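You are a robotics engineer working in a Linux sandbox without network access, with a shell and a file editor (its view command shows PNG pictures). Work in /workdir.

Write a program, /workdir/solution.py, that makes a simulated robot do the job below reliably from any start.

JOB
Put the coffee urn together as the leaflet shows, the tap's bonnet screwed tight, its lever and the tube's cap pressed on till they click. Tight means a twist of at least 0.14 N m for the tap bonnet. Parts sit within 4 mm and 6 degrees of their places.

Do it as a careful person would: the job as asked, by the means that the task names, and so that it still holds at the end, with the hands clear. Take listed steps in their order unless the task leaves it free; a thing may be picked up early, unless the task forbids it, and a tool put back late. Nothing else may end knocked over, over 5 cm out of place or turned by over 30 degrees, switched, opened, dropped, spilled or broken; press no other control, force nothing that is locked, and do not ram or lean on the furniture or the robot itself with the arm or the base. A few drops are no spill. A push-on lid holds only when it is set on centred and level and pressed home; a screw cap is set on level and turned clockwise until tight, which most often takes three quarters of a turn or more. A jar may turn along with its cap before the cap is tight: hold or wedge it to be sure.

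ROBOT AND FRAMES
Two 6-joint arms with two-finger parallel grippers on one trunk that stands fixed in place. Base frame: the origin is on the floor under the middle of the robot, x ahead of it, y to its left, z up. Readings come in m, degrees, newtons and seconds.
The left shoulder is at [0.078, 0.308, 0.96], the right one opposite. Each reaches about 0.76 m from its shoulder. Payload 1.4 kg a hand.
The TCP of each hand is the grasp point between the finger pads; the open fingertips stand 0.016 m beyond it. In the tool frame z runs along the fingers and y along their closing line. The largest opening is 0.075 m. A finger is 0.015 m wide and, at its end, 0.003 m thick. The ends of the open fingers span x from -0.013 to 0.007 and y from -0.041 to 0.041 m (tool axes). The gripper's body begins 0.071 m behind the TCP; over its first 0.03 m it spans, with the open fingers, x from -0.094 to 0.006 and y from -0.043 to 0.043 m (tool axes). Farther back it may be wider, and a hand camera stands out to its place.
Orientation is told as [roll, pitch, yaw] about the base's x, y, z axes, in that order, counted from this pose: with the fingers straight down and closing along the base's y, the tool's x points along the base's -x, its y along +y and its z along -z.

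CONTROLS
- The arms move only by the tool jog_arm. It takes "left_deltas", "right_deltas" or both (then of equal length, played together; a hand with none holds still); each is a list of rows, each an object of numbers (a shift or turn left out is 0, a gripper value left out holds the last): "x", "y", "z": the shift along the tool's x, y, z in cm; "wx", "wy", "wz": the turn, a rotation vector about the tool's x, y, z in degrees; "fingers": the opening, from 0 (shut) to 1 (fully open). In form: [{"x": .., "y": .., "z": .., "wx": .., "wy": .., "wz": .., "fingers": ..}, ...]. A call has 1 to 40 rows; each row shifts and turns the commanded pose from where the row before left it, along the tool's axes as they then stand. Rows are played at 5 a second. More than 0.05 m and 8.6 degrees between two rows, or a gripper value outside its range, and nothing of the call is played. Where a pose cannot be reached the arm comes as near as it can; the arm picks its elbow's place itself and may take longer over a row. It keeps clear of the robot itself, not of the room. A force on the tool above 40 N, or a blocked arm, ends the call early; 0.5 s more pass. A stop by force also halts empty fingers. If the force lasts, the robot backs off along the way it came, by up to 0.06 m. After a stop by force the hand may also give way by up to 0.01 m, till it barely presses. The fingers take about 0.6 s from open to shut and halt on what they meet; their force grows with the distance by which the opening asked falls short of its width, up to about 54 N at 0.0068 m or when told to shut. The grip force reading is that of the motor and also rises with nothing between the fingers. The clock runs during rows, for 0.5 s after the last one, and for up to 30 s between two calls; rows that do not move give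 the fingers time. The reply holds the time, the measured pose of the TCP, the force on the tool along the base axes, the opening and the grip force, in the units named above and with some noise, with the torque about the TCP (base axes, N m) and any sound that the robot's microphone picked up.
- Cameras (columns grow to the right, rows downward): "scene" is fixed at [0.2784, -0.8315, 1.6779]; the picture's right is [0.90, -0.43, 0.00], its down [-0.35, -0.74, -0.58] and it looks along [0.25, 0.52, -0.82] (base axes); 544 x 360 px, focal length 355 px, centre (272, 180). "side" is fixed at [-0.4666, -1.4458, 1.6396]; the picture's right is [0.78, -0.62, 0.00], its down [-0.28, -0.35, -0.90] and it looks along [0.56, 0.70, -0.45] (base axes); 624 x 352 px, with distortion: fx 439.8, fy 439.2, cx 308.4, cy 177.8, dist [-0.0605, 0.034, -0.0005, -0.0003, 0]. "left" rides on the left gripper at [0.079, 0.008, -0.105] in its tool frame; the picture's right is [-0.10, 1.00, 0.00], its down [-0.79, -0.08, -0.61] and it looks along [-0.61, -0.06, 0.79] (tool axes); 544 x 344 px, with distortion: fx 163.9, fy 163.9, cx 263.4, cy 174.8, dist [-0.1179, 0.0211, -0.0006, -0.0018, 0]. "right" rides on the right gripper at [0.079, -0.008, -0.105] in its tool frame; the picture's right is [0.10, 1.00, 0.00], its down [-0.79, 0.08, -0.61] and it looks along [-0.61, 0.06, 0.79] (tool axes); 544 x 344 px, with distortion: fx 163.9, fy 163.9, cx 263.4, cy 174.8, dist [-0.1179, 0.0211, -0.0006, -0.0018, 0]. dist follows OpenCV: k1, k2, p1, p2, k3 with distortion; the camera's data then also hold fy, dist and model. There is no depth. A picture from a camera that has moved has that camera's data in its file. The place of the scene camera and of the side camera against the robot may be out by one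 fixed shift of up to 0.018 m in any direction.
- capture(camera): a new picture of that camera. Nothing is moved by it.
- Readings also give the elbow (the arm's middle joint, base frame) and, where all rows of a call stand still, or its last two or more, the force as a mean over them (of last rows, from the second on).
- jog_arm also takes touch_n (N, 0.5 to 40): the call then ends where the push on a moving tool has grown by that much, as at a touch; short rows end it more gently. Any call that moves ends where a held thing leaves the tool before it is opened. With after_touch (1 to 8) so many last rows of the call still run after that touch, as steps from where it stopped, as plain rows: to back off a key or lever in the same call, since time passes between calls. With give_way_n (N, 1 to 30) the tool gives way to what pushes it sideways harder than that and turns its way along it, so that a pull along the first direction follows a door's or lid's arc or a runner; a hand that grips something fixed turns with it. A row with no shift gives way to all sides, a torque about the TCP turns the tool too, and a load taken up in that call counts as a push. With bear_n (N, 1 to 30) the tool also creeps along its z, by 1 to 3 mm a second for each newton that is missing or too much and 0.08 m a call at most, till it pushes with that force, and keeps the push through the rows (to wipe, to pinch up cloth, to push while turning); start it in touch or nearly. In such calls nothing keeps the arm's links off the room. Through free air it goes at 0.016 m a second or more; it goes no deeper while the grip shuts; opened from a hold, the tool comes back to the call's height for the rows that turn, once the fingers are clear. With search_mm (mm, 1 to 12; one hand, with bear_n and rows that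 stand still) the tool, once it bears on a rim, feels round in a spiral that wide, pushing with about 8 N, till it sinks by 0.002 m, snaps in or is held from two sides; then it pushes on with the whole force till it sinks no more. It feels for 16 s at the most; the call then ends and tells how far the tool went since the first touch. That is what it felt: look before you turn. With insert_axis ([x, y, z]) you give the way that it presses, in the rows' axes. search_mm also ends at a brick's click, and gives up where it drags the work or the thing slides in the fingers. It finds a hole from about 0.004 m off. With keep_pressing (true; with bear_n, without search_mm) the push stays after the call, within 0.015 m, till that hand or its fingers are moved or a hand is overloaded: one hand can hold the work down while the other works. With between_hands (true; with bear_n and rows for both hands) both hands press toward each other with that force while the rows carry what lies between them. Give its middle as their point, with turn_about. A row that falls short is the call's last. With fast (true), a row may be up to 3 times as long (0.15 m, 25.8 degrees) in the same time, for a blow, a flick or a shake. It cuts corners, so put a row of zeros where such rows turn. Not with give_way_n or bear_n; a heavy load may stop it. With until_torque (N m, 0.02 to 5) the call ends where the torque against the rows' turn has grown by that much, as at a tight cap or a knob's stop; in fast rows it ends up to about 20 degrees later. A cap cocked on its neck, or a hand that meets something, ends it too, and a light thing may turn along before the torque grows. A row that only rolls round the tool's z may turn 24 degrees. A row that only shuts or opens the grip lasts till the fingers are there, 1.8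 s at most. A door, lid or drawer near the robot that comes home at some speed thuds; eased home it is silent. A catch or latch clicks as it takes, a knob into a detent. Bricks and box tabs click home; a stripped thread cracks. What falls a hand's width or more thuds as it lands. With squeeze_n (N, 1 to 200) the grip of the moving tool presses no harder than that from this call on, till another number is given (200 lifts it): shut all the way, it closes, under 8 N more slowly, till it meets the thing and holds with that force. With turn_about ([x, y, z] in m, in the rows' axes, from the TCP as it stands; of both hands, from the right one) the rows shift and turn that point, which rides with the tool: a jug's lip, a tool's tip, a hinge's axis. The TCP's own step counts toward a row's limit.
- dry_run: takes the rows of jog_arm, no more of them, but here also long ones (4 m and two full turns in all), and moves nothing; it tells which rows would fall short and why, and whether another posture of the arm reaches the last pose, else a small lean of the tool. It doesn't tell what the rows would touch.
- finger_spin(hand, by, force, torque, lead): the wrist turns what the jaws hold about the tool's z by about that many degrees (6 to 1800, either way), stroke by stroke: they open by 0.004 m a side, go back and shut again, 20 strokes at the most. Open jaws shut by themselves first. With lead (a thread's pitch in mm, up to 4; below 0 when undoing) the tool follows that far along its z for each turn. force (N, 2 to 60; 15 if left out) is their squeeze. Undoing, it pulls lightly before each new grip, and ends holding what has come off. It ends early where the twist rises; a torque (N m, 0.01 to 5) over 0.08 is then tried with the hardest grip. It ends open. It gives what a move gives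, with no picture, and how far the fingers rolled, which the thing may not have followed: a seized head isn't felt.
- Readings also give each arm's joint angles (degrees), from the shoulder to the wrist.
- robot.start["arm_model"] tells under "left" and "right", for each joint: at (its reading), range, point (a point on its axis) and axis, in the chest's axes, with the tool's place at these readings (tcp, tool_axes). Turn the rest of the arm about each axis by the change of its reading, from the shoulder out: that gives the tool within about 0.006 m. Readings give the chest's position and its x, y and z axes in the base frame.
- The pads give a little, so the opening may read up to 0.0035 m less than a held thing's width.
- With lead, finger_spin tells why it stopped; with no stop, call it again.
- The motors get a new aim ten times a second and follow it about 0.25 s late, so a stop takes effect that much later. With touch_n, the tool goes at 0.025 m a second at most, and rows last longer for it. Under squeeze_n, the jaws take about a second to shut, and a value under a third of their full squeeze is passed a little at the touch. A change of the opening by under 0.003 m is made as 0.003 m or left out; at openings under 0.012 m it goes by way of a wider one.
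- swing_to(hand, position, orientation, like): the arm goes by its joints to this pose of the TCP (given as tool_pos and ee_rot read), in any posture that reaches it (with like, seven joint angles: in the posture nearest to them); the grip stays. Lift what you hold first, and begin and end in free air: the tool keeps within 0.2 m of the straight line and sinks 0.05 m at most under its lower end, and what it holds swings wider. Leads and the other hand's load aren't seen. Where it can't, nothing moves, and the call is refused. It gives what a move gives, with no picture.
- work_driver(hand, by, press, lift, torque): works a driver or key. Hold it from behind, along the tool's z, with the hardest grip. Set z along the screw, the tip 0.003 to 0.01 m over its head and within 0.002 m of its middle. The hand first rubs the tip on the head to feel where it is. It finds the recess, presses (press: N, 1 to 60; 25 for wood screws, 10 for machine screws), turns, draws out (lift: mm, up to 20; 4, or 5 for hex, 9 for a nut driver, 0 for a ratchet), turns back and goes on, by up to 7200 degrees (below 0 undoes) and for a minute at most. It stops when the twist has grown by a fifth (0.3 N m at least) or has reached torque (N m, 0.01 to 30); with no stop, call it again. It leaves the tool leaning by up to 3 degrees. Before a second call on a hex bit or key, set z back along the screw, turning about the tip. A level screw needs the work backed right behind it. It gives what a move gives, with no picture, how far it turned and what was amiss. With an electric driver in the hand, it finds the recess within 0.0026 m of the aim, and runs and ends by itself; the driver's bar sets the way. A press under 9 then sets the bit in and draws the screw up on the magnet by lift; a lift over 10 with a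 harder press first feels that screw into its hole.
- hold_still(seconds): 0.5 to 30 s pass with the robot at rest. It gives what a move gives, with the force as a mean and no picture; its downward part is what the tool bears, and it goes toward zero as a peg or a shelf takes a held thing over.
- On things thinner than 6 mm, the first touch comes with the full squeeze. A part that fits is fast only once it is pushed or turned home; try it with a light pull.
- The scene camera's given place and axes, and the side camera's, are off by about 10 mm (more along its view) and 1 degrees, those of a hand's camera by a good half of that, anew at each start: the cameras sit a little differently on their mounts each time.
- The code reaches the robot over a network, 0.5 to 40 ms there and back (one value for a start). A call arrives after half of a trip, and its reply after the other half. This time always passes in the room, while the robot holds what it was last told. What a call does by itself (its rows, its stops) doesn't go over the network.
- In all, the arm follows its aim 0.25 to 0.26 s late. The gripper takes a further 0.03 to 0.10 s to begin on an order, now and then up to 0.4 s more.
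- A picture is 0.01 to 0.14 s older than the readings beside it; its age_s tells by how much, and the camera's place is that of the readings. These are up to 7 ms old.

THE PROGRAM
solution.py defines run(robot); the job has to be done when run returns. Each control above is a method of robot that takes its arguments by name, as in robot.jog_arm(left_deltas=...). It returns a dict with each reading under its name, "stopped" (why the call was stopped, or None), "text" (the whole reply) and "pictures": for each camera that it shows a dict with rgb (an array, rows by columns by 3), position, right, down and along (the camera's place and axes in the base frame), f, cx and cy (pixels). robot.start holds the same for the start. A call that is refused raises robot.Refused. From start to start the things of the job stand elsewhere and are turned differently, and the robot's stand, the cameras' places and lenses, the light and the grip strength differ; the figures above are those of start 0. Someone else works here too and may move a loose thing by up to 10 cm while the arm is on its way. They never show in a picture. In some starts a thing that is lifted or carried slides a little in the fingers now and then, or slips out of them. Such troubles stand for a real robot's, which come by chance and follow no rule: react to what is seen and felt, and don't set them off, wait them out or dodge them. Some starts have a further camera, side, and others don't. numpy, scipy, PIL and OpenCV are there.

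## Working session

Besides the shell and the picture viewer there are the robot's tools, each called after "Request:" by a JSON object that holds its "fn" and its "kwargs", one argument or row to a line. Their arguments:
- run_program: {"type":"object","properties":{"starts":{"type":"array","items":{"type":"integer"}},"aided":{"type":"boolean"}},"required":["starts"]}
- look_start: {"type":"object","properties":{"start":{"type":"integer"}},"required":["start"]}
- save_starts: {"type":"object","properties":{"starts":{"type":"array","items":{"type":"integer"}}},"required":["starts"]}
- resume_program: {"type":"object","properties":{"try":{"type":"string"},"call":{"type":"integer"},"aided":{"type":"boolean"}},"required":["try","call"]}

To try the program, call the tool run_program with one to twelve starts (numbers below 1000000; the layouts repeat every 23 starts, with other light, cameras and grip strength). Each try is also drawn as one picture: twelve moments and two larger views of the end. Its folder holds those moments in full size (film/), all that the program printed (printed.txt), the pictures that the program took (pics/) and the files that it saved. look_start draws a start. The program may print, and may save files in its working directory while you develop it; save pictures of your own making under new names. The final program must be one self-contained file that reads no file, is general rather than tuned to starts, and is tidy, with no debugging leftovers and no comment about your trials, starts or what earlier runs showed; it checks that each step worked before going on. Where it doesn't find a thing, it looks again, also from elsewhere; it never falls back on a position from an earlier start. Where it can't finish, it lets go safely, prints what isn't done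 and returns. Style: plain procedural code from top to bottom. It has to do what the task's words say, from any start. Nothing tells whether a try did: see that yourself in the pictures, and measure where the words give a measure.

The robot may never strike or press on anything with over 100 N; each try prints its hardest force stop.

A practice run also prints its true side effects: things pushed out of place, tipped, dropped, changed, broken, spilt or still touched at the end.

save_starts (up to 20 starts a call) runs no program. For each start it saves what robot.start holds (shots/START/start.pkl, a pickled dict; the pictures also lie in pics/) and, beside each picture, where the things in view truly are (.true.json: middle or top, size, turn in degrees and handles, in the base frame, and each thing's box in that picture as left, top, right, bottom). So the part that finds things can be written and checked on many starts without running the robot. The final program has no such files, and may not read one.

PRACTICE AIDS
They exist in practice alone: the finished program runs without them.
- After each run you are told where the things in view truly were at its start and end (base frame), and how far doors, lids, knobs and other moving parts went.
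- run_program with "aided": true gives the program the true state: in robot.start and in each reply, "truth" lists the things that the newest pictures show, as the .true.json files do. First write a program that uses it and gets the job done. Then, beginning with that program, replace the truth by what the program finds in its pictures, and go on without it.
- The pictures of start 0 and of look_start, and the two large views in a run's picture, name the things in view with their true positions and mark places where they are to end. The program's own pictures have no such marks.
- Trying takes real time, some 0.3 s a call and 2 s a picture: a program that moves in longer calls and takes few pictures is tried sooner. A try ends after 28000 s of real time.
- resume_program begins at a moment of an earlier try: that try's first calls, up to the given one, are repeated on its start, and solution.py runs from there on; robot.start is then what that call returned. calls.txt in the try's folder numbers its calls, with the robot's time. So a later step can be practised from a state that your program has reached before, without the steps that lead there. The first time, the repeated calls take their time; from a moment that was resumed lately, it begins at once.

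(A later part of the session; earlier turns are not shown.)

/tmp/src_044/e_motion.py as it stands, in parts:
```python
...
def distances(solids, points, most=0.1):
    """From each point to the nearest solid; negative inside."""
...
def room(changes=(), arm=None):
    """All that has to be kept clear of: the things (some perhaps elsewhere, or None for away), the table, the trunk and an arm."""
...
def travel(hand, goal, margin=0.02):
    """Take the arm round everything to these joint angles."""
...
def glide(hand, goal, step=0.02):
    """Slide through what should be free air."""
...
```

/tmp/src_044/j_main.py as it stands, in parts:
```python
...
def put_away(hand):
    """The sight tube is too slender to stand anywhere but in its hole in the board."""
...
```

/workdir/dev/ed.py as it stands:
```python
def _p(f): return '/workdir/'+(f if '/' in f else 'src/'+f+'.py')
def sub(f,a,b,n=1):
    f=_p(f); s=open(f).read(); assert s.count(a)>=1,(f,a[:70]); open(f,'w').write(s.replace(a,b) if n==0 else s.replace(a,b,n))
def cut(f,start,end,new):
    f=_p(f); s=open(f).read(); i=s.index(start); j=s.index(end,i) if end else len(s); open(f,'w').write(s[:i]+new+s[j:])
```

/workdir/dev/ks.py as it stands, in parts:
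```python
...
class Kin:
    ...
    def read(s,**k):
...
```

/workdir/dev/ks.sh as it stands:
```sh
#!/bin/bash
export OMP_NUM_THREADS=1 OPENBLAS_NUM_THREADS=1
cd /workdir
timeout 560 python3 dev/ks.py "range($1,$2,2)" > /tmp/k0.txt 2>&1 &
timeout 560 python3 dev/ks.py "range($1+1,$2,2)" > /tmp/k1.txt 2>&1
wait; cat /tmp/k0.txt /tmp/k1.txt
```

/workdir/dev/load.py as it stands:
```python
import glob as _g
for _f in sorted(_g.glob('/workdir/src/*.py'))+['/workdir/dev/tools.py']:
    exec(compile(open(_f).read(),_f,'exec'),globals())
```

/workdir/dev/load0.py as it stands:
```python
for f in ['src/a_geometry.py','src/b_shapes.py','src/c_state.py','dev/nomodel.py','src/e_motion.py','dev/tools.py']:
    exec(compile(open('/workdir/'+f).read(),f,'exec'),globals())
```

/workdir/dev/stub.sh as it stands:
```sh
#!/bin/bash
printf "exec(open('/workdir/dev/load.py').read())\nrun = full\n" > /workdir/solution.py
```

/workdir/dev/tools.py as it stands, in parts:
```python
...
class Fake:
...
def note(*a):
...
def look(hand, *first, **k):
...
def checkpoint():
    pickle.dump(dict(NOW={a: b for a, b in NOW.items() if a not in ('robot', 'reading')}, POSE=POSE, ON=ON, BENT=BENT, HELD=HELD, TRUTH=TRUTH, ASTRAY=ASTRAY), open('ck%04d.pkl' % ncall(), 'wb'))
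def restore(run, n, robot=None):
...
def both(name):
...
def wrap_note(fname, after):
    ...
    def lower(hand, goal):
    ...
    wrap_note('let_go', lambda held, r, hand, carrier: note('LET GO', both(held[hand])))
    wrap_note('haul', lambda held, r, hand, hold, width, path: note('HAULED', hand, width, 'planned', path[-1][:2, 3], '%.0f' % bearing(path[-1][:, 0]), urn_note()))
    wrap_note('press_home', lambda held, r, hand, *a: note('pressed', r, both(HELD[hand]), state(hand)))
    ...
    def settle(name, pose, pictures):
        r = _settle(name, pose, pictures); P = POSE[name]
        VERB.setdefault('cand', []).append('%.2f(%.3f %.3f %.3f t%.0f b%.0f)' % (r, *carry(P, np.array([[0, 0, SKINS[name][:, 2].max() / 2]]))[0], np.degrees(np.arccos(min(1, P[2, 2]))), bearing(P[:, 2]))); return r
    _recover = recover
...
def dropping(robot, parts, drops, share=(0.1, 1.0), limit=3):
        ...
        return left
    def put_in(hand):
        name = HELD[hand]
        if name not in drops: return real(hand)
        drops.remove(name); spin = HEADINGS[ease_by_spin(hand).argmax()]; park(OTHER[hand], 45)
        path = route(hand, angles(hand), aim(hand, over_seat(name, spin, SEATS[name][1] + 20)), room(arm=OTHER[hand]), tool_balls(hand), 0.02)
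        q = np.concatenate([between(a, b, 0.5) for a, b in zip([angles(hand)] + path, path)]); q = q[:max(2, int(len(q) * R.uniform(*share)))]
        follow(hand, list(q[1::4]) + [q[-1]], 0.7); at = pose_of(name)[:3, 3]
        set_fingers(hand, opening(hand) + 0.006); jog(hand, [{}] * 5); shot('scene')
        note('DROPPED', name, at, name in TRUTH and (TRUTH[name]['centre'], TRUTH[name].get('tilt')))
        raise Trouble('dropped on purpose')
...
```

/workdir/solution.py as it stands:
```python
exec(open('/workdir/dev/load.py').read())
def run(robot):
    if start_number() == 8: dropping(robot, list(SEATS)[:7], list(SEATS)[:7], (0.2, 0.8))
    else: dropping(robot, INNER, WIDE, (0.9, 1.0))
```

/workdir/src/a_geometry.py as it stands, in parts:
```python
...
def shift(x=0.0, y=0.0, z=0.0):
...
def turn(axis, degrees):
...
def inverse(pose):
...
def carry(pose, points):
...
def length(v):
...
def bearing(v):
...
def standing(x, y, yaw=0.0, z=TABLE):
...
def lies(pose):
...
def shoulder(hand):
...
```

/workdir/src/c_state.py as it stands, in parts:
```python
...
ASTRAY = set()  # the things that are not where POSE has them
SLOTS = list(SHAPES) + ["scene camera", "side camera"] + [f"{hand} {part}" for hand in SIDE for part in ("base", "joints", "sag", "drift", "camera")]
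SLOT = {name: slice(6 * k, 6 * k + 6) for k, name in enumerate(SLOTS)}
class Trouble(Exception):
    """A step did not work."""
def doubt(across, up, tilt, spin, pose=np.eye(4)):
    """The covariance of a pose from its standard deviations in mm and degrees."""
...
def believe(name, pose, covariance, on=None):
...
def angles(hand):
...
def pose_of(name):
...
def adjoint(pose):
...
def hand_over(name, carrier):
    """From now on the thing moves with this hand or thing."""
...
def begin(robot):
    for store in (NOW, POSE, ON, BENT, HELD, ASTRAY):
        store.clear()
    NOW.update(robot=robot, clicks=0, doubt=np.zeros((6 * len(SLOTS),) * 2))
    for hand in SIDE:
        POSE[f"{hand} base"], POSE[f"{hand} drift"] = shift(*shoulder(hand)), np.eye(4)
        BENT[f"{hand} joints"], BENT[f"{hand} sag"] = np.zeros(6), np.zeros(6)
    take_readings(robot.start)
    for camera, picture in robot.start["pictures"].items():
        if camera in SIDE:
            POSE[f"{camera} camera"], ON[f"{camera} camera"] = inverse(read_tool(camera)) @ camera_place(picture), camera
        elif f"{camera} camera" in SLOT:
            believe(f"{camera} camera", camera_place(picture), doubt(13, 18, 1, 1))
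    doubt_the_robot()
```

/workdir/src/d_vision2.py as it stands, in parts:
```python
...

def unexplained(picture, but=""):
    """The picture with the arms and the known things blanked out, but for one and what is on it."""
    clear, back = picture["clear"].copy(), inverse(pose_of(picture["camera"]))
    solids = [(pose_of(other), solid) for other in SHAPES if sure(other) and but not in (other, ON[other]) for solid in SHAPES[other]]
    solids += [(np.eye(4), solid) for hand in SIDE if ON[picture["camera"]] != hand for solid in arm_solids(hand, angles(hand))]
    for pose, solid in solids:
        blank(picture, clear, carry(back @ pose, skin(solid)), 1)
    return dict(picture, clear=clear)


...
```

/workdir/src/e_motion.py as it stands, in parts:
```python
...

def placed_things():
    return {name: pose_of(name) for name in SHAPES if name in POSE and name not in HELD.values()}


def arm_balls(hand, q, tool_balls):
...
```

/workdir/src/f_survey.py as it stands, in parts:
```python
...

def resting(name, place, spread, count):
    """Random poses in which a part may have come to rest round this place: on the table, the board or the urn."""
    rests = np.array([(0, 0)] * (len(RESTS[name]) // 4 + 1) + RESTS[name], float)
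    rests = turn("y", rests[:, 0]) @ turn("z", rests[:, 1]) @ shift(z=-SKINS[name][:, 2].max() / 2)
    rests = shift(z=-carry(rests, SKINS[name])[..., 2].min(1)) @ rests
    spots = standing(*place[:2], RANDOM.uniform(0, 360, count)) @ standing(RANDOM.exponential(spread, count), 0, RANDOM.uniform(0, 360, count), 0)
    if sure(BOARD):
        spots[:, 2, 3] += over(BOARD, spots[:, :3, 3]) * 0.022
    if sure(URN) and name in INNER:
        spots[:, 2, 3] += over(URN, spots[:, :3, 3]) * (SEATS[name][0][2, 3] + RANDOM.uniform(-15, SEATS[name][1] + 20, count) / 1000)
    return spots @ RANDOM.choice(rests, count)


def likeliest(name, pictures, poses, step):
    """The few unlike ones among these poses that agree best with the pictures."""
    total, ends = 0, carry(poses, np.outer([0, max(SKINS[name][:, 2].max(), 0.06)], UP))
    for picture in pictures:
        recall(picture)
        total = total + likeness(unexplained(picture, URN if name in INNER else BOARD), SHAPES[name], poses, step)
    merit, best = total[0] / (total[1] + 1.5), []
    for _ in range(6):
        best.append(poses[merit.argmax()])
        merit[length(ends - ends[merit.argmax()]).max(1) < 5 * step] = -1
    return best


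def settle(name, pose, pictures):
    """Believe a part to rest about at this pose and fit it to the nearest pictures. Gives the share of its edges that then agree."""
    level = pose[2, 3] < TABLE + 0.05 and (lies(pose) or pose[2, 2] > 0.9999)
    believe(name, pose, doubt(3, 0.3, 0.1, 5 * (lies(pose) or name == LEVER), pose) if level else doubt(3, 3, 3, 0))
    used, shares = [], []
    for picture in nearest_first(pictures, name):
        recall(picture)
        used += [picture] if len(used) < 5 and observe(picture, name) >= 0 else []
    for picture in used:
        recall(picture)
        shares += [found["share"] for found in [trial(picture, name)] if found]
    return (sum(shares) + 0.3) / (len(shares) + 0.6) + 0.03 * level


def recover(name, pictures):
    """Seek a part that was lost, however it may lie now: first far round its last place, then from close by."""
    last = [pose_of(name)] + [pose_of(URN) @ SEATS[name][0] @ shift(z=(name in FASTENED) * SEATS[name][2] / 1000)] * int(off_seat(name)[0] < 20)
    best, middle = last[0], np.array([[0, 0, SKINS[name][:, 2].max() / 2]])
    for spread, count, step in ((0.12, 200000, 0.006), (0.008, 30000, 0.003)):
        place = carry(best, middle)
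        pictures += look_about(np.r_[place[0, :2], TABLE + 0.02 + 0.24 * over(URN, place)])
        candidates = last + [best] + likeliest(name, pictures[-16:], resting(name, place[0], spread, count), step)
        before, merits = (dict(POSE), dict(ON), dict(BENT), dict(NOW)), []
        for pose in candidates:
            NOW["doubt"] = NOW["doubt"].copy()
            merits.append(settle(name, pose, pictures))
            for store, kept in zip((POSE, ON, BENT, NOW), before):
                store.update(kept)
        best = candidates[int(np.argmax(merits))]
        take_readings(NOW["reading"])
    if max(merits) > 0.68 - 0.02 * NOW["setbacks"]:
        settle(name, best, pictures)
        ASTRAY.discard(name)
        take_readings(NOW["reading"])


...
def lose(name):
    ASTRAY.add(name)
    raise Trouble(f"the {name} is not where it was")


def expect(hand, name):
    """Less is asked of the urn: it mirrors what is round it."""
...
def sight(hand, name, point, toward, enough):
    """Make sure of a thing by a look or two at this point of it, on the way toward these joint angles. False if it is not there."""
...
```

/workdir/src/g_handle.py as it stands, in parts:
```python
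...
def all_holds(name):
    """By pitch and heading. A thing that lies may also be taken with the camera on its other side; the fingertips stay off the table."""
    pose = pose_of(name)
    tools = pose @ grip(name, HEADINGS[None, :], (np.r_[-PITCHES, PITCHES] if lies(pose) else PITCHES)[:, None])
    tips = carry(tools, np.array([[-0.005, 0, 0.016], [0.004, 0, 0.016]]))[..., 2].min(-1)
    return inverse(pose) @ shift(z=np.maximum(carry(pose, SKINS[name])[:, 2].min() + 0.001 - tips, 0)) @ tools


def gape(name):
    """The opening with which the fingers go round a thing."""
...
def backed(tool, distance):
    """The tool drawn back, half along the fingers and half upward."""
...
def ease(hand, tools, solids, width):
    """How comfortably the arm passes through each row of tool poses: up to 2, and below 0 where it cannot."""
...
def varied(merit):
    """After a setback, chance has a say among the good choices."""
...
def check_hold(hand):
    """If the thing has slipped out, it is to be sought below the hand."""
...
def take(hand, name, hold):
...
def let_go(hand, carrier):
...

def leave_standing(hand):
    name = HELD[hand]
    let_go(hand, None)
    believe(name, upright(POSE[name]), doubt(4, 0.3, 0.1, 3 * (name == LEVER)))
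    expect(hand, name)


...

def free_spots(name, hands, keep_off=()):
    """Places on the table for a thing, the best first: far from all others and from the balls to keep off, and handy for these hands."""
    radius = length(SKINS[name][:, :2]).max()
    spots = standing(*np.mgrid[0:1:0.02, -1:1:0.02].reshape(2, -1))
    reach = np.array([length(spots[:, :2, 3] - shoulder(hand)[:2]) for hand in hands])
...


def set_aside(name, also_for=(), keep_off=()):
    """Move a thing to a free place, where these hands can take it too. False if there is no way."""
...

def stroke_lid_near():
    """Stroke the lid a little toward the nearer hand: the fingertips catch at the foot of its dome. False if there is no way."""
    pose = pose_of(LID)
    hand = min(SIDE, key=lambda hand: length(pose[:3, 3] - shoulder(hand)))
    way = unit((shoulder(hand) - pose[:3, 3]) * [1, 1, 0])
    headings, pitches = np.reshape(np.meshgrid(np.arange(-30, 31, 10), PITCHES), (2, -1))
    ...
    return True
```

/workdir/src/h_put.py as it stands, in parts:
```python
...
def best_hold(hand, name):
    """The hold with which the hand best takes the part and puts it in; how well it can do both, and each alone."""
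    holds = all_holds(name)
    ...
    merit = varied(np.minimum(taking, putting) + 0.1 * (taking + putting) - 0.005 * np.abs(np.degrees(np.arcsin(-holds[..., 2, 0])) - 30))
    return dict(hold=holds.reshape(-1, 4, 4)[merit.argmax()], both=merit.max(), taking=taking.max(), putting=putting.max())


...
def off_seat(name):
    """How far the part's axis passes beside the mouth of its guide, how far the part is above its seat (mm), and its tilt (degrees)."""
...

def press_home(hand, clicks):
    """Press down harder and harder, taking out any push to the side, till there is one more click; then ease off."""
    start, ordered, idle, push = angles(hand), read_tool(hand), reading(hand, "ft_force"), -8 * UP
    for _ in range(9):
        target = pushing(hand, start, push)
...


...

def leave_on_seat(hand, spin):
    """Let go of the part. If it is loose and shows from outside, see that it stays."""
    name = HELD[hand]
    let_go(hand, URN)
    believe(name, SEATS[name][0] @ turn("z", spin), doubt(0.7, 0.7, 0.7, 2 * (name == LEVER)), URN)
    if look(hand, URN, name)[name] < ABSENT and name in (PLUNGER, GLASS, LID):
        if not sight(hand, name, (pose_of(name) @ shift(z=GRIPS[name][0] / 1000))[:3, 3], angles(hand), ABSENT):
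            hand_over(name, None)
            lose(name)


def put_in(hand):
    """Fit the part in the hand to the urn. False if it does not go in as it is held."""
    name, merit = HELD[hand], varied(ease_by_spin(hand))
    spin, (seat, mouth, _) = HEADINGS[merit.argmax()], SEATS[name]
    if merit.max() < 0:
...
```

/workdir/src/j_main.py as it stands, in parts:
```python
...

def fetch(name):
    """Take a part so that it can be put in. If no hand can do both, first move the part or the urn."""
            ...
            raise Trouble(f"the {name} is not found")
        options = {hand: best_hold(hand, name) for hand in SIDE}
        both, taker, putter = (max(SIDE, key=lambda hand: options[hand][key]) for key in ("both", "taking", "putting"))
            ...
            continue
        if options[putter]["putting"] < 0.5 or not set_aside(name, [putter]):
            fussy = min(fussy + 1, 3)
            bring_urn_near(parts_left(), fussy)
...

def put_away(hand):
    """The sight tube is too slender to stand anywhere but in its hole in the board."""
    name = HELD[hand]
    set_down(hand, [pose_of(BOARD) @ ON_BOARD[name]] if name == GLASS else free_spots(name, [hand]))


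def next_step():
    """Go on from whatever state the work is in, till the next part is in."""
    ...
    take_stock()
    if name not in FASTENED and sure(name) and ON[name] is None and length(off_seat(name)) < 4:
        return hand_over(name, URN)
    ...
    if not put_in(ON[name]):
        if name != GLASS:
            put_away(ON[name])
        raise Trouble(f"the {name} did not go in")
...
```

Request:
{"fn": "run_program", "kwargs": {
  "starts": [8,18],
  "aided": true
}}

```text
start 8: the program ran to its end; ended at 1210 s after 724 calls; force stops 0; side effects: none; picture: runs/045_start8/film.png
truly, at the start (base frame, m): coffee urn middle [0.627, 0.124, 0.87], turned -177.0 degrees; tap plunger middle [0.36, 0.349, 0.789], turned -96.0 degrees; tap spring middle [0.354, 0.295, 0.77], turned -96.0 degrees; sight tube middle [0.341, 0.18, 0.831], turned -96.0 degrees; pump stem middle [0.487, -0.181, 0.835], turned 147.0 degrees; coffee basket middle [0.655, -0.182, 0.775], turned 114.0 degrees; spreader plate middle [0.461, -0.361, 0.748], turned 154.0 degrees; urn lid middle [0.606, 0.44, 0.764], turned 52.0 degrees; tap bonnet middle [0.43, 0.358, 0.749], turned 92.0 degrees; tap lever middle [0.348, 0.237, 0.788], turned -96.0 degrees; tube cap middle [0.404, 0.088, 0.752], turned -82.0 degrees; tap parts board middle [0.351, 0.265, 0.756], turned -96.0 degrees
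truly, at the end (base frame, m): 
Setback: dropped on purpose
Setback: the tap plunger has slipped out of the left hand
Setback: dropped on purpose
Setback: the tap spring has slipped out of the left hand
Setback: the tap spring is not where it was
Setback: the tap bonnet is not where it was
Setback: dropped on purpose
Setback: the tap bonnet has slipped out of the left hand
Setback: dropped on purpose
Setback: the tap lever has slipped out of the left hand
Setback: the tap lever cannot be taken so that it goes in
Setback: dropped on purpose
Setback: the sight tube has slipped out of the left hand
Setback: the sight tube cannot be taken so that it goes in
Setback: dropped on purpose
Setback: the tube cap has slipped out of the left hand
Setback: the tube cap did not go in
Setback: dropped on purpose
Setback: the pump stem has slipped out of the left hand
Setback: the pump stem is not found
The urn is put together.

start 18: the program ran to its end; ended at 840 s after 428 calls; force stops 0; side effects: none; picture: runs/045_start18/film.png
truly, at the start (base frame, m): coffee urn middle [0.599, 0.055, 0.87], turned -97.0 degrees; tap plunger middle [0.401, 0.397, 0.789], turned -92.0 degrees; tap spring middle [0.399, 0.342, 0.77], turned -92.0 degrees; sight tube middle [0.394, 0.227, 0.831], turned -92.0 degrees; pump stem middle [0.605, -0.381, 0.835], turned 54.0 degrees; coffee basket middle [0.625, -0.209, 0.775], turned 30.0 degrees; spreader plate middle [0.429, -0.224, 0.748], turned 177.0 degrees; urn lid middle [0.709, 0.364, 0.764], turned 26.0 degrees; tap bonnet middle [0.496, 0.377, 0.749], turned -167.0 degrees; tap lever middle [0.396, 0.284, 0.788], turned -92.0 degrees; tube cap middle [0.391, -0.045, 0.752], turned -22.0 degrees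; tap parts board middle [0.397, 0.312, 0.756], turned -92.0 degrees
truly, at the end (base frame, m): coffee urn middle [0.479, 0.036, 0.87], turned -81.0 degrees; tap plunger middle [0.401, 0.397, 0.789], turned -92.0 degrees; tap spring middle [0.399, 0.342, 0.77], turned -92.0 degrees; sight tube middle [0.394, 0.227, 0.831], turned -92.0 degrees; pump stem middle [0.517, 0.049, 0.886], turned 104.0 degrees; coffee basket middle [0.533, 0.019, 0.975], turned 31.0 degrees; spreader plate middle [0.41, -0.093, 0.748], turned -78.0 degrees; urn lid middle [0.862, 0.324, 0.764], turned -77.0 degrees; tap bonnet middle [0.496, 0.377, 0.749], turned -167.0 degrees; tap lever middle [0.396, 0.284, 0.788], turned -92.0 degrees; tube cap middle [0.362, 0.005, 0.752], turned -17.0 degrees; tap parts board middle [0.397, 0.312, 0.756], turned -92.0 degrees
Setback: dropped on purpose
Setback: the coffee basket has slipped out of the right hand
Setback: the coffee basket is not found
Setback: dropped on purpose
Setback: the spreader plate has slipped out of the left hand
Setback: the spreader plate is not found
Setback: dropped on purpose
Setback: the urn lid has slipped out of the left hand
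Setback: the urn lid is not where it was
The urn is put together.
```

```bash
cd /workdir; W=260 dev/sm.sh 045 | grep -v "on purpose\|slipped out\|FIND urn" | sed -E "s/\['F.*//"
```

```text
== 045_start18: 1 lowered, 0 tilted looks, moves: urn~0.73 0.80,
58 111s HAULED left 0.030 planned [0.517 0.041 ] -177 urn est [0.551 0.043] -178 true [0.551 0.042] -178 tilt 0
95 170s HAULED right 0.030 planned [0.518 0.038] -174 urn est [0.520 0.043] -171 true [0.520 0.042] -171 tilt 0
138 231s DROPPED basket [0.519 0.01 1.046] ([0.534, 0.019, 0.975], 86)
171 294s RECOVER basket False others ['0.26(1.132 0.299 0.775 t0 b0)', '0.26(1.115 0.281 0.778 t2 b-3)', '0.26(1.103 0.292 0.782 t6 b-6)'] true ([0.534, 0.019, 0.975], 86, 32.0) 76s
201 361s RECOVER basket False others ['0.30(1.085 -0.057 0.786 t10 b39)', '0.28(1.096 -0.067 0.784 t8 b22)', '0.26(1.098 -0.083 0.784 t8 b54)'] true ([0.534, 0.019, 0.975], 86, 32.0) 94s
229 425s RECOVER basket False others ['0.25(1.078 0.082 0.788 t12 b-24)', '0.24(1.080 0.100 0.786 t10 b-23)', '0.24(1.070 0.061 0.788 t12 b-22)'] true ([0.534, 0.019, 0.975], 86, 32.0) 82s
229 425s TROUBLE the basket is not found ['fetch'] 
229 425s GIVEN UP basket
248 460s DROPPED spreader plate [0.525 0.045 1.039] ([0.525, 0.045, 1.051], 5)
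290 541s RECOVER spreader plate False others ['0.53(0.525 0.045 0.748 t0 b0)', '0.40(0.961 0.055 0.765 t14 b-14)', '0.38(0.530 0.022 0.987 t10 b107)'] true ([0.521, 0.043, 1.05], 4, -157.0) 97s
327 626s RECOVER spreader plate False others ['0.53(0.525 0.045 0.748 t0 b0)', '0.39(0.953 0.040 0.767 t16 b-31)', '0.32(0.521 0.045 1.024 t18 b-34)'] true ([0.521, 0.043, 1.05], 4, -157.0) 116s
364 711s RECOVER spreader plate False others ['0.53(0.525 0.045 0.748 t0 b0)', '0.41(0.506 0.028 0.986 t10 b31)', '0.35(0.518 0.025 0.984 t12 b74)'] true ([0.521, 0.043, 1.05], 4, -157.0) 122s
364 711s TROUBLE the spreader plate is not found ['fetch'] 
364 711s GIVEN UP spreader plate
383 744s DROPPED urn lid [0.55 0.060 1.033] ([0.549, 0.065, 1.051], 19)
406 776s FIND tube cap [0.390 -0.044] -> (([0.362 , 0.005, 0.740]), 0) true (([0.362, 0.005, 0.74 ]), -17, 0)
422 823s RECOVER urn lid True 0.73(0.864 0.325 0.788 t3 b-166) others ['0.80(0.862 0.326 0.787 t2 b-177)', '0.79(0.880 0.335 0.779 t3 b-167)', '0.78(0.868 0.322 0.789 t6 b-148)'] true ([0.862, 0.324, 0.764], 180, -77.0) 102s
427 835s TROUBLE the urn lid is not where it was ['fetch', 'stroke_lid_near', 'approach', 'expect', 'lose'] 
427 835s GIVEN UP urn lid
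428 840s END [] real 1786
== 045_start8: 8 lowered, 0 tilted looks, moves: urn~0.67 0.73,
59 114s HAULED right 0.012 planned [0.593 0.082] 92 urn est [0.598 0.087] 98 true [0.608 0.087] 97 tilt 0
73 134s DROPPED plunger [0.455 0.326 0.842] ([0.465, 0.328, 0.767], 0)
96 165s RECOVER plunger True 0.96(0.456 0.327 0.767 t0 b167) others ['0.96(0.456 0.327 0.767 t0 b167)', '0.96(0.456 0.327 0.767 t0 b166)', '0.96(0.455 0.327 0.767 t0 b164)'] true ([0.465, 0.328, 0.767], 0, -110.0) 9s
143 227s DROPPED spring [0.535 0.272 0.878] ([0.548, 0.273, 0.748], 90)
171 270s RECOVER spring True 0.84(0.337 0.238 0.770 t90 b1) others ['0.84(0.337 0.238 0.770 t90 b1)', '0.81(0.535 0.270 0.748 t0 b-119)', '0.81(0.535 0.270 0.748 t0 b-118)'] true ([0.548, 0.273, 0.748], 90, 19.0) 33s
174 284s TROUBLE the spring is not where it was ['fetch', 'take', 'approach', 'expect', 'lose'] 
174 284s GIVEN UP spring
184 298s TROUBLE the bonnet is not where it was ['fetch', 'take', 'approach', 'expect', 'lose'] 
219 369s RECOVER bonnet True 0.97(0.443 0.283 0.749 t0 b106) others ['0.98(0.443 0.282 0.749 t0 b-97)', '0.97(0.443 0.283 0.749 t0 b91)', '0.97(0.443 0.283 0.749 t0 b106)'] true ([0.452, 0.283, 0.749], 0, 92.0) 92s
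234 396s DROPPED bonnet [0.490 0.294 0.809] ([0.492, 0.303, 0.749], 0)
236 398s GIVEN UP bonnet
255 424s DROPPED lever [0.506 0.282 0.863] ([0.595, 0.234, 0.749], 99)
283 473s RECOVER lever True 0.98(0.589 0.232 0.748 t98 b-70) others ['0.98(0.589 0.232 0.748 t98 b-70)', '0.98(0.587 0.233 0.748 t98 b-69)', '0.98(0.586 0.234 0.748 t98 b-69)'] true ([0.595, 0.234, 0.749], 99, 20.0) 37s
314 525s HAULED right 0.012 planned [0.557 0.067] 107 urn est [0.599 0.085] 97 true [0.608 0.087] 97 tilt 0
352 586s HAULED right 0.012 planned [0.57 0.068] 109 urn est [0.566 0.075] 110 true [0.575 0.076] 110 tilt 0
352 586s TROUBLE the lever cannot be taken so that it goes in ['fetch'] 
352 586s GIVEN UP lever
371 630s DROPPED tube [0.465 0.164 1.002] ([0.385, 0.126, 0.746], 90)
404 688s RECOVER tube True 0.97(0.375 0.126 0.746 t90 b24) others ['0.97(0.375 0.126 0.746 t90 b24)', '0.96(0.378 0.127 0.746 t90 b-156)', '0.96(0.377 0.127 0.746 t90 b-156)'] true ([0.385, 0.126, 0.746], 90, -66.0) 60s
404 688s TROUBLE the tube cannot be taken so that it goes in ['fetch'] 
404 688s GIVEN UP tube
423 735s DROPPED tube cap [0.374 0.113 0.913] ([0.324, -0.083, 0.752], 180)
465 825s RECOVER tube cap True 0.82(0.317 -0.085 0.752 t0 b-175) others ['0.90(0.316 -0.085 0.752 t0 b-119)', '0.85(0.316 -0.085 0.752 t0 b-151)', '0.85(0.316 -0.085 0.752 t0 b-141)'] true ([0.324, -0.083, 0.752], 180, 68.0) 122s
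500 874s pressed False tube cap [68.9 96.9 244.5] tilt 0.9 | [67.9 98. ] z [246. 271.] tilt 179 yaw -87 F [-5.4, 2.6, 14.6] w 28.8 
522 896s pressed False tube cap [73. 99.3 244.4] tilt 0.9 | [71.2 101.1] z [246. 271.] tilt 180 yaw -86 F [-4.7, 0.7, 16.4] w 29.0 
544 918s pressed False tube cap [67.9 97.6 245. ] tilt 1.5 | [67.9 98. ] z [246. 271.] tilt 179 yaw -87 F [-3.0, 0.7, 12.1] w 28.8 
566 940s pressed False tube cap [71.2 99.2 244.3] tilt 0.4 | [71.8 99.8] z [246. 272.] tilt 178 yaw -87 F [-4.0, 2.4, 11.8] w 28.8 
588 961s pressed False tube cap [68.2 98.4 244.3] tilt 1.4 | [66.7 100.6] z [246. 272.] tilt 179 yaw -87 F [-5.6, 1.8, 14.0] w 28.8 
610 983s pressed False tube cap [71.1 102.6 243.7] tilt 0.4 | [70.9 103.3] z [246. 271.] tilt 180 yaw -86 F [-3.9, 1.8, 17.1] w 28.8 
620 996s TROUBLE the tube cap did not go in [] 
620 996s GIVEN UP tube cap
639 1024s DROPPED stem [0.565 -0.046 1.025] ([0.487, -0.181, 0.835], 0)
671 1081s RECOVER stem False others ['0.65(0.281 0.095 0.757 t97 b-83)', '0.62(0.320 -0.338 0.757 t97 b-83)', '0.61(0.261 0.308 0.757 t97 b93)'] true ([0.487, -0.181, 0.835], 0, 147.0) 54s
694 1135s RECOVER stem False others ['0.55(0.817 -0.585 0.757 t97 b-170)', '0.52(0.826 -0.587 0.757 t97 b-171)', '0.51(0.834 -0.581 0.757 t97 b-1)'] true ([0.487, -0.181, 0.835], 0, 147.0) 58s
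723 1202s RECOVER stem False others ['0.51(0.287 -0.049 0.757 t97 b92)', '0.49(0.291 -0.038 0.757 t97 b93)', '0.48(0.286 -0.026 0.757 t97 b92)'] true ([0.487, -0.181, 0.835], 0, 147.0) 85s
723 1202s TROUBLE the stem is not found ['fetch'] 
723 1202s GIVEN UP stem
724 1210s END [] real 2766
```

```bash
cd /workdir; python3 dev/shots.py 045_start8 "407:416,460:476" CAP 30 6 3.5
```

```text
(no output)
```

View /workdir/pics/a.png

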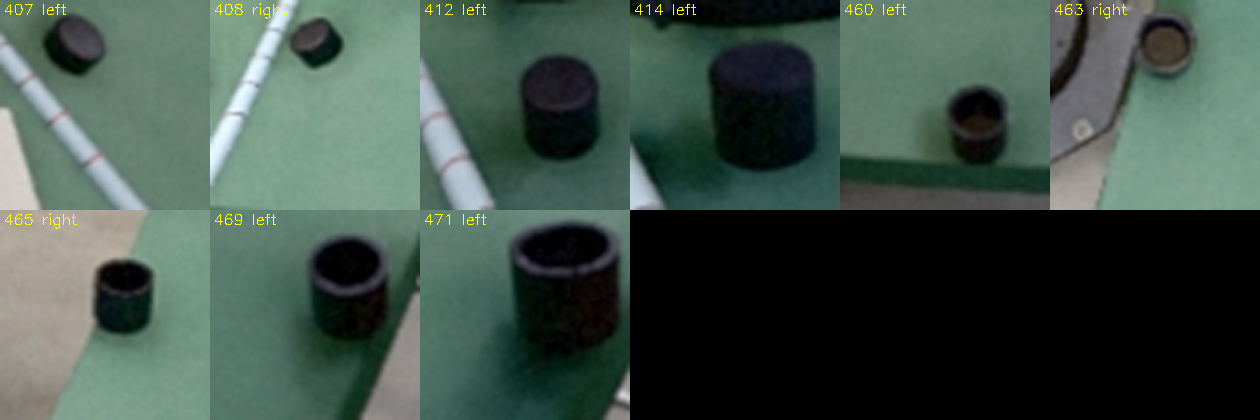

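```bash
cd /workdir; cat > /tmp/e.py <<'E'
exec(open('/workdir/dev/ed.py').read())
sub('d_vision2','''def unexplained(picture, but=""):
    """The picture with the arms and the known things blanked out, but for one and what is on it."""''','''def unexplained(picture, but=()):
    """The picture with the arms and the known things blanked out."""''')
sub('d_vision2','but not in (other, ON[other])','other not in but')
sub('f_survey','unexplained(picture, URN if name in INNER else BOARD)','unexplained(picture, (URN,) + INNER if name in INNER else (BOARD,))')
cut('f_survey','def resting(','    spots = standing(*place','''def rest(name, lean, spin):
    """The pose of a part that rests so on the spot below its middle."""
    pose = turn("y", lean) @ turn("z", spin) @ shift(z=-HEIGHT[name] / 2)
    return shift(z=-carry(pose, SKINS[name])[:, 2].min()) @ pose


def believe_resting(name, pose):
    believe(name, pose, doubt(4, 0.3, 0.1, 4 * (lies(pose) or name == LEVER), pose))


def resting(name, place, spread, count):
    """Random poses in which a part may have come to rest round this place: on the table, the board or the urn."""
    rests = [rest(name, *way) for way in [(0, 0)] * (len(RESTS[name]) // 4 + 1) + RESTS[name]]
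''')
sub('e_motion','\n\n\ndef placed_things','\nHEIGHT = {name: SKINS[name][:, 2].max() for name in SHAPES}\n\n\ndef placed_things')
sub('f_survey','SKINS[name][:, 2].max()','HEIGHT[name]',0)
sub('f_survey','''    believe(name, pose, doubt(3, 0.3, 0.1, 5 * (lies(pose) or name == LEVER), pose) if level else doubt(3, 3, 3, 0))
''','''    believe_resting(name, pose) if level else believe(name, pose, doubt(3, 3, 3, 0))
''')
sub('f_survey','return (sum(shares) + 0.3) / (len(shares) + 0.6) + 0.03 * level','return (sum(shares) + 0.1) / (len(shares) + 0.4) + 0.03 * level')
sub('f_survey','''def likeliest(name, pictures, poses, step):
    """The few unlike ones among these poses that agree best with the pictures."""
''','''def likeliest(name, pictures, poses, step):
    """The few unlike ones among these poses, within reach, that agree best with the pictures."""
    poses = poses[np.min([length(poses[:, :2, 3] - shoulder(hand)[:2]) for hand in SIDE], 0) < 0.85]
''')
sub('f_survey','((0.12, 200000, 0.006), (0.008, 30000, 0.003))','((0.1, 120000, 0.006), (0.008, 20000, 0.003))')
sub('f_survey','pictures[-16:]','pictures[-11:]')
cut('g_handle','def leave_standing(hand):','def free_spots(','''def place_for(hand, spots):
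    """The pose for the held thing on the first of these spots that suits the hold: upright, or else on its side.
    The sight tube is too slender to stand."""
    name, solids = HELD[hand], room()
    for lean in (90, -90) if name == GLASS else (0,) if name in WIDE else (0, 90, -90):
        for drop, spot in [(drop, spot) for drop in (0, 0.008, 0.02, 0.04) for spot in spots[:40] if not drop or name in WIDE]:
            poses = spot @ turn("z", HEADINGS) @ rest(name, lean, 90 - bearing(POSE[name][1]))
            tools = shift(z=drop) @ poses @ inverse(POSE[name])
            merit = varied(ease(hand, np.stack([tools, shift(z=0.035) @ tools, backed(tools, 0.045)], -3), solids, gape(name)))
            merit[distances(solids, carry(shift(z=0.012) @ poses, SKINS[name])).min(1) < 0.01] = -1
            if merit.max() > 0.5:
                return poses[merit.argmax()], drop
    raise Trouble(f"there is no free place for the {name}")


def set_down(hand, spots):
    name, (pose, drop) = HELD[hand], place_for(hand, spots)
    travel(hand, aim(hand, shift(z=drop + 0.035) @ pose @ inverse(POSE[name])))
    check_hold(hand)
    look(hand, name)
    glide(hand, shift(z=drop + 0.008) @ pose @ inverse(POSE[name]))
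    lower(hand, shift(z=drop - 0.002) @ pose @ inverse(POSE[name]))
    let_go(hand, None)
    believe_resting(name, pose)
    expect(hand, name)


''')
sub('h_put','''    return dict(hold=holds.reshape(-1, 4, 4)[merit.argmax()], both=merit.max(), taking=taking.max(), putting=putting.max())''',
'''    hold = holds.reshape(-1, 4, 4)[(merit if merit.max() > 0.3 else varied(taking)).argmax()]
    return dict(hold=hold, both=merit.max(), taking=taking.max(), putting=putting.max())''')
sub('h_put','best takes the part and puts it in; how','best takes the part and, if it can, puts it in; how')
cut('h_put','def leave_on_seat(','def put_in(','''def leave_on_seat(hand, spin):
    """Let go of the part. If it is loose and shows from outside, see that it stays."""
    name = HELD[hand]
    let_go(hand, URN)
    believe(name, SEATS[name][0] @ turn("z", spin), doubt(2, 2, 2, 0) if name == LID else doubt(0.7, 0.7, 0.7, 2 * (name == LEVER)), URN)
    gone = look(hand, URN, name)[name] < ABSENT and name in (PLUNGER, GLASS, LID)
    gone = gone and not sight(hand, name, (pose_of(name) @ shift(z=GRIPS[name][0] / 1000))[:3, 3], angles(hand), ABSENT)
    if name == LID:
        look(OTHER[hand], URN, LID)
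    if gone or name == LID and not seated(LID):
        hand_over(name, None)
        lose(name)


''')
sub('h_put','def press_home(','''def seated(name):
    beside, above, tilt = off_seat(name)
    return beside < 4 and abs(above) < 3.5 and tilt < 2.5


def press_home(''')
sub('j_main','length(off_seat(name)) < 4','seated(name)')
sub('j_main','def fetch(name):','''def swap_ends(name):
    """Take the part's other end for its top."""
    swap, change = shift(z=HEIGHT[name]) @ turn("x", 180), np.eye(6 * len(SLOTS))
    change[SLOT[name], SLOT[name]] = adjoint(inverse(swap))
    POSE[name], NOW["doubt"] = POSE[name] @ swap, change @ NOW["doubt"] @ change.T


def fetch(name):''')
sub('j_main','''        options = {hand''','''        pose = pose_of(name)
        if name in (SPRING, GLASS) and lies(pose) and (tries or pose[:3, 2] @ (pose[:3, 3] - shoulder(nearer_hand(name))) > 0):
            swap_ends(name)
        options = {hand''')
sub('j_main','for _ in range(9):','for tries in range(9):')
sub('j_main','''        if options[putter]["putting"] < 0.5 or not set_aside(name, [putter]):
''','''        if lies(pose) and options[putter]["putting"] > 0.5:
            if options[taker]["taking"] > 0:
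                take(taker, name, options[taker]["hold"])
                set_down(taker, free_spots(name, {taker, putter}))
        elif options[putter]["putting"] < 0.5 or not set_aside(name, [putter]):
''')
cut('j_main','def put_away(hand):','def next_step','''def put_away(hand):
    set_down(hand, free_spots(HELD[hand], [hand]))


''')
sub('j_main','''        if name != GLASS:
''','''        if name in (BONNET, CAP) and name in DROPPED:
            swap_ends(name)
        if name != GLASS:
''')
sub('g_handle','        ASTRAY.add(name)\n','        ASTRAY.add(name)\n        DROPPED.add(name)\n')
sub('c_state','SLOTS = list','DROPPED = set()  # the things that have slipped out of a hand, and may have turned over\nSLOTS = list')
sub('c_state','HELD, ASTRAY):','HELD, ASTRAY, DROPPED):')
sub('g_handle','def stroke_lid_near():','''def nearer_hand(name):
    return min(SIDE, key=lambda hand: length(pose_of(name)[:3, 3] - shoulder(hand)))


def stroke_lid_near():''')
sub('g_handle','''    pose = pose_of(LID)
    hand = min(SIDE, key=lambda hand: length(pose[:3, 3] - shoulder(hand)))
''','''    pose, hand = pose_of(LID), nearer_hand(LID)
''')
sub('dev/tools.py','limit=3','limit=5')
sub('dev/tools.py','ASTRAY=ASTRAY)','ASTRAY=ASTRAY, DROPPED=DROPPED)')
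sub('dev/tools.py',"    wrap_note('haul',","    wrap_note('seated', lambda held, r, name: note('SEATED', r, np.round(off_seat(name), 1), both(name)))\n    wrap_note('haul',")
E
python3 /tmp/e.py; grep -n "leave_standing" src/*.py dev/*.py; dev/ks.sh 0 23 | cut -c1-250
```

```text
The urn is put together.
0 ok 519s sim 13s cpu R:stem25 (down 0.48 -0.42) R:urn60 (tap 0.58 -0.12 176) R:urn20 (tap 0.53 -0.10 166) L:plun30 L:spri30 L:bonn30 ..........L:leve52 R:tube50 R:cap30 R:stem30 R:bask45 R:plat35 L:lid60
The urn is put together.
2 ok 550s sim 13s cpu L:cap20 (down 0.54 0.28) R:urn40 (tap 0.58 0.05 -143) L:urn70 (tap 0.47 -0.01 -163) L:plun30 L:spri30 L:bonn25 ...........L:leve30 R:tube50 L:cap45 R:stem30 R:bask45 R:plat35 L:lid40
The urn is put together.
4 ok 565s sim 16s cpu R:cap15 (down 0.50 -0.24) R:stem45 (down 0.66 -0.22) R:urn80 (handle 0.62 0.12 22) L:urn70 (handle 0.55 0.08 89) L:urn70 (handle 0.49 0.08 87) L:plun30 L:spri30 L:bonn25 ............L:leve30 L:tube50 R:cap45 R:stem45 R:bask50 R:
The urn is put together.
6 ok 543s sim 10s cpu R:urn48 (handle 0.64 -0.11 106) L:urn50 (tap 0.60 -0.01 103) R:urn71 (handle 0.55 -0.02 101) L:plun30 L:spri30 L:bonn45 ..............L:leve50 L:tube52 L:cap40 R:stem45 R:bask50 R:plat45 L:lid52
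The urn is put together.
8 ok 468s sim 6s cpu L:urn80 (handle 0.54 0.02 119) L:plun30 L:spri30 L:bonn20 ...........L:leve30 L:tube50 L:cap45 R:stem45 R:bask52 R:plat45 L:lid45
The urn is put together.
10 ok 527s sim 12s cpu R:cap5 (down 0.40 -0.40) R:urn50 (tap 0.62 -0.12 -161) R:urn40 (tap 0.50 -0.13 179) L:plun30 L:spri30 L:bonn30 ...........L:leve52 R:tube50 R:cap30 R:stem30 R:bask35 R:plat30 L:lid57
The urn is put together.
12 ok 540s sim 12s cpu R:stem80 (down 0.66 -0.38) R:urn70 (tap 0.66 0.08 -138) R:urn60 (tap 0.54 -0.01 -146) L:plun30 L:spri30 L:bonn30 .............L:leve52 R:tube57 R:cap40 R:stem45 R:bask50 R:plat40 L:lid55
The urn is put together.
14 ok 583s sim 16s cpu L:bonn15 (down 0.58 0.30) L:cap15 (down 0.58 0.40) L:urn71 (handle 0.73 0.20 -126) R:urn50 (tap 0.64 0.09 -130) L:urn50 (tap 0.50 0.03 -162) L:plun30 L:spri30 L:bonn30 ..........L:leve50 L:tube70 L:cap45 R:stem40 R:bask45 R:pla
The urn is put together.
16 ok 474s sim 8s cpu R:urn40 (tap 0.57 -0.02 156) L:plun30 L:spri30 L:bonn40 ............L:leve50 R:tube52 R:cap30 R:stem50 R:bask52 R:plat45 L:lid55
The urn is put together.
18 ok 471s sim 9s cpu L:urn20 (tap 0.52 0.04 -173) L:plun30 L:spri30 L:bonn30 .........L:leve52 R:tube52 R:cap45 R:stem45 R:bask50 L:plat40 L:lid45
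The urn is put together.
20 ok 514s sim 10s cpu L:urn71 (handle 0.60 0.02 -114) R:urn30 (tap 0.55 -0.02 -142) L:plun30 L:spri30 R:bonn30 ............L:leve50 R:tube57 R:cap35 R:stem40 R:bask50 R:plat40 L:lid52
The urn is put together.
22 ok 494s sim 8s cpu R:urn60 (tap 0.53 -0.07 178) L:plun30 L:spri30 R:bonn30 .........L:leve52 R:tube50 R:cap30 R:stem35 R:bask45 R:plat35 L:lid50 (drawn True) L:lid50 (drawn True) L:lid63
The urn is put together.
1 ok 504s sim 8s cpu R:bonn15 (down 0.48 -0.18) R:urn69 (handle 0.52 0.03 74) L:plun30 L:spri30 L:bonn45 .............L:leve30 L:tube50 L:cap40 R:stem40 R:bask50 R:plat40 L:lid45
The urn is put together.
3 ok 467s sim 8s cpu L:urn20 (tap 0.55 -0.03 -169) L:plun30 L:spri30 R:bonn30 .........L:leve52 R:tube52 R:cap45 R:stem40 R:bask50 R:plat40 L:lid52
The urn is put together.
5 ok 513s sim 6s cpu R:urn80 (handle 0.58 0.10 93) L:plun30 L:spri30 L:bonn30 ..............L:leve30 L:tube50 L:cap30 L:stem40 L:bask55 R:plat25 (down 0.42 -0.02) L:plat45 L:lid50
The urn is put together.
7 ok 485s sim 8s cpu L:urn30 (tap 0.54 -0.01 -171) L:plun30 L:spri30 L:bonn30 ..........L:leve52 R:tube63 R:cap35 R:stem40 R:bask45 R:plat40 L:lid50
The urn is put together.
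9 ok 516s sim 11s cpu L:urn71 (handle 0.61 0.08 -130) R:urn60 (tap 0.51 0.03 -149) L:plun30 L:spri30 R:bonn40 .........L:leve50 R:tube55 R:cap35 L:stem45 R:bask50 R:plat40 L:lid45
The urn is put together.
11 ok 502s sim 10s cpu R:bonn30 (down 0.52 -0.34) L:urn60 (tap 0.53 -0.06 162) L:plun30 L:spri30 R:bonn30 ..........L:leve52 R:tube50 R:cap30 R:stem35 R:bask45 R:plat35 L:lid63
The urn is put together.
13 ok 504s sim 6s cpu L:urn44 (handle 0.52 0.47 104) L:urn48 (handle 0.53 0.45 129) L:plun20 L:spri35 L:bonn30 .............L:leve10 L:tube40 L:cap30 L:stem30 L:bask40 L:plat50 L:lid40
The urn is put together.
15 ok 594s sim 14s cpu R:bonn40 (down 0.50 -0.40) R:cap30 (down 0.56 -0.34) L:urn75 (handle 0.62 -0.06 55) R:urn62 (handle 0.59 -0.09 104) L:urn40 (tap 0.53 -0.06 138) L:plun30 L:spri30 R:bonn45 ..............L:leve52 L:tube60 R:cap30 R:stem35 R:bask
The urn is put together.
17 ok 568s sim 11s cpu R:cap5 (down 0.48 -0.40) L:urn62 (handle 0.60 -0.06 37) L:urn45 (handle 0.53 -0.07 83) L:plun30 L:spri30 L:bonn45 .......................L:leve35 L:tube52 R:cap35 R:stem35 R:bask45 R:plat35 L:lid55
The urn is put together.
19 ok 609s sim 10s cpu R:stem25 (down 0.50 -0.30) L:bonn10 (down 0.44 0.08) R:urn70 (handle 0.56 -0.05 89) L:plun30 L:spri30 L:bonn45 ......................................L:leve30 L:tube55 R:cap35 R:stem40 R:bask52 R:plat40 L:lid57
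The urn is put together.
21 ok 476s sim 8s cpu R:urn30 (tap 0.54 -0.07 163) L:plun30 L:spri30 L:bonn30 .............L:leve40 R:tube50 R:cap40 R:stem35 R:bask45 R:plat35 L:lid55
```

```bash
cd /workdir; dev/stub.sh
```

```text
(no output)
```

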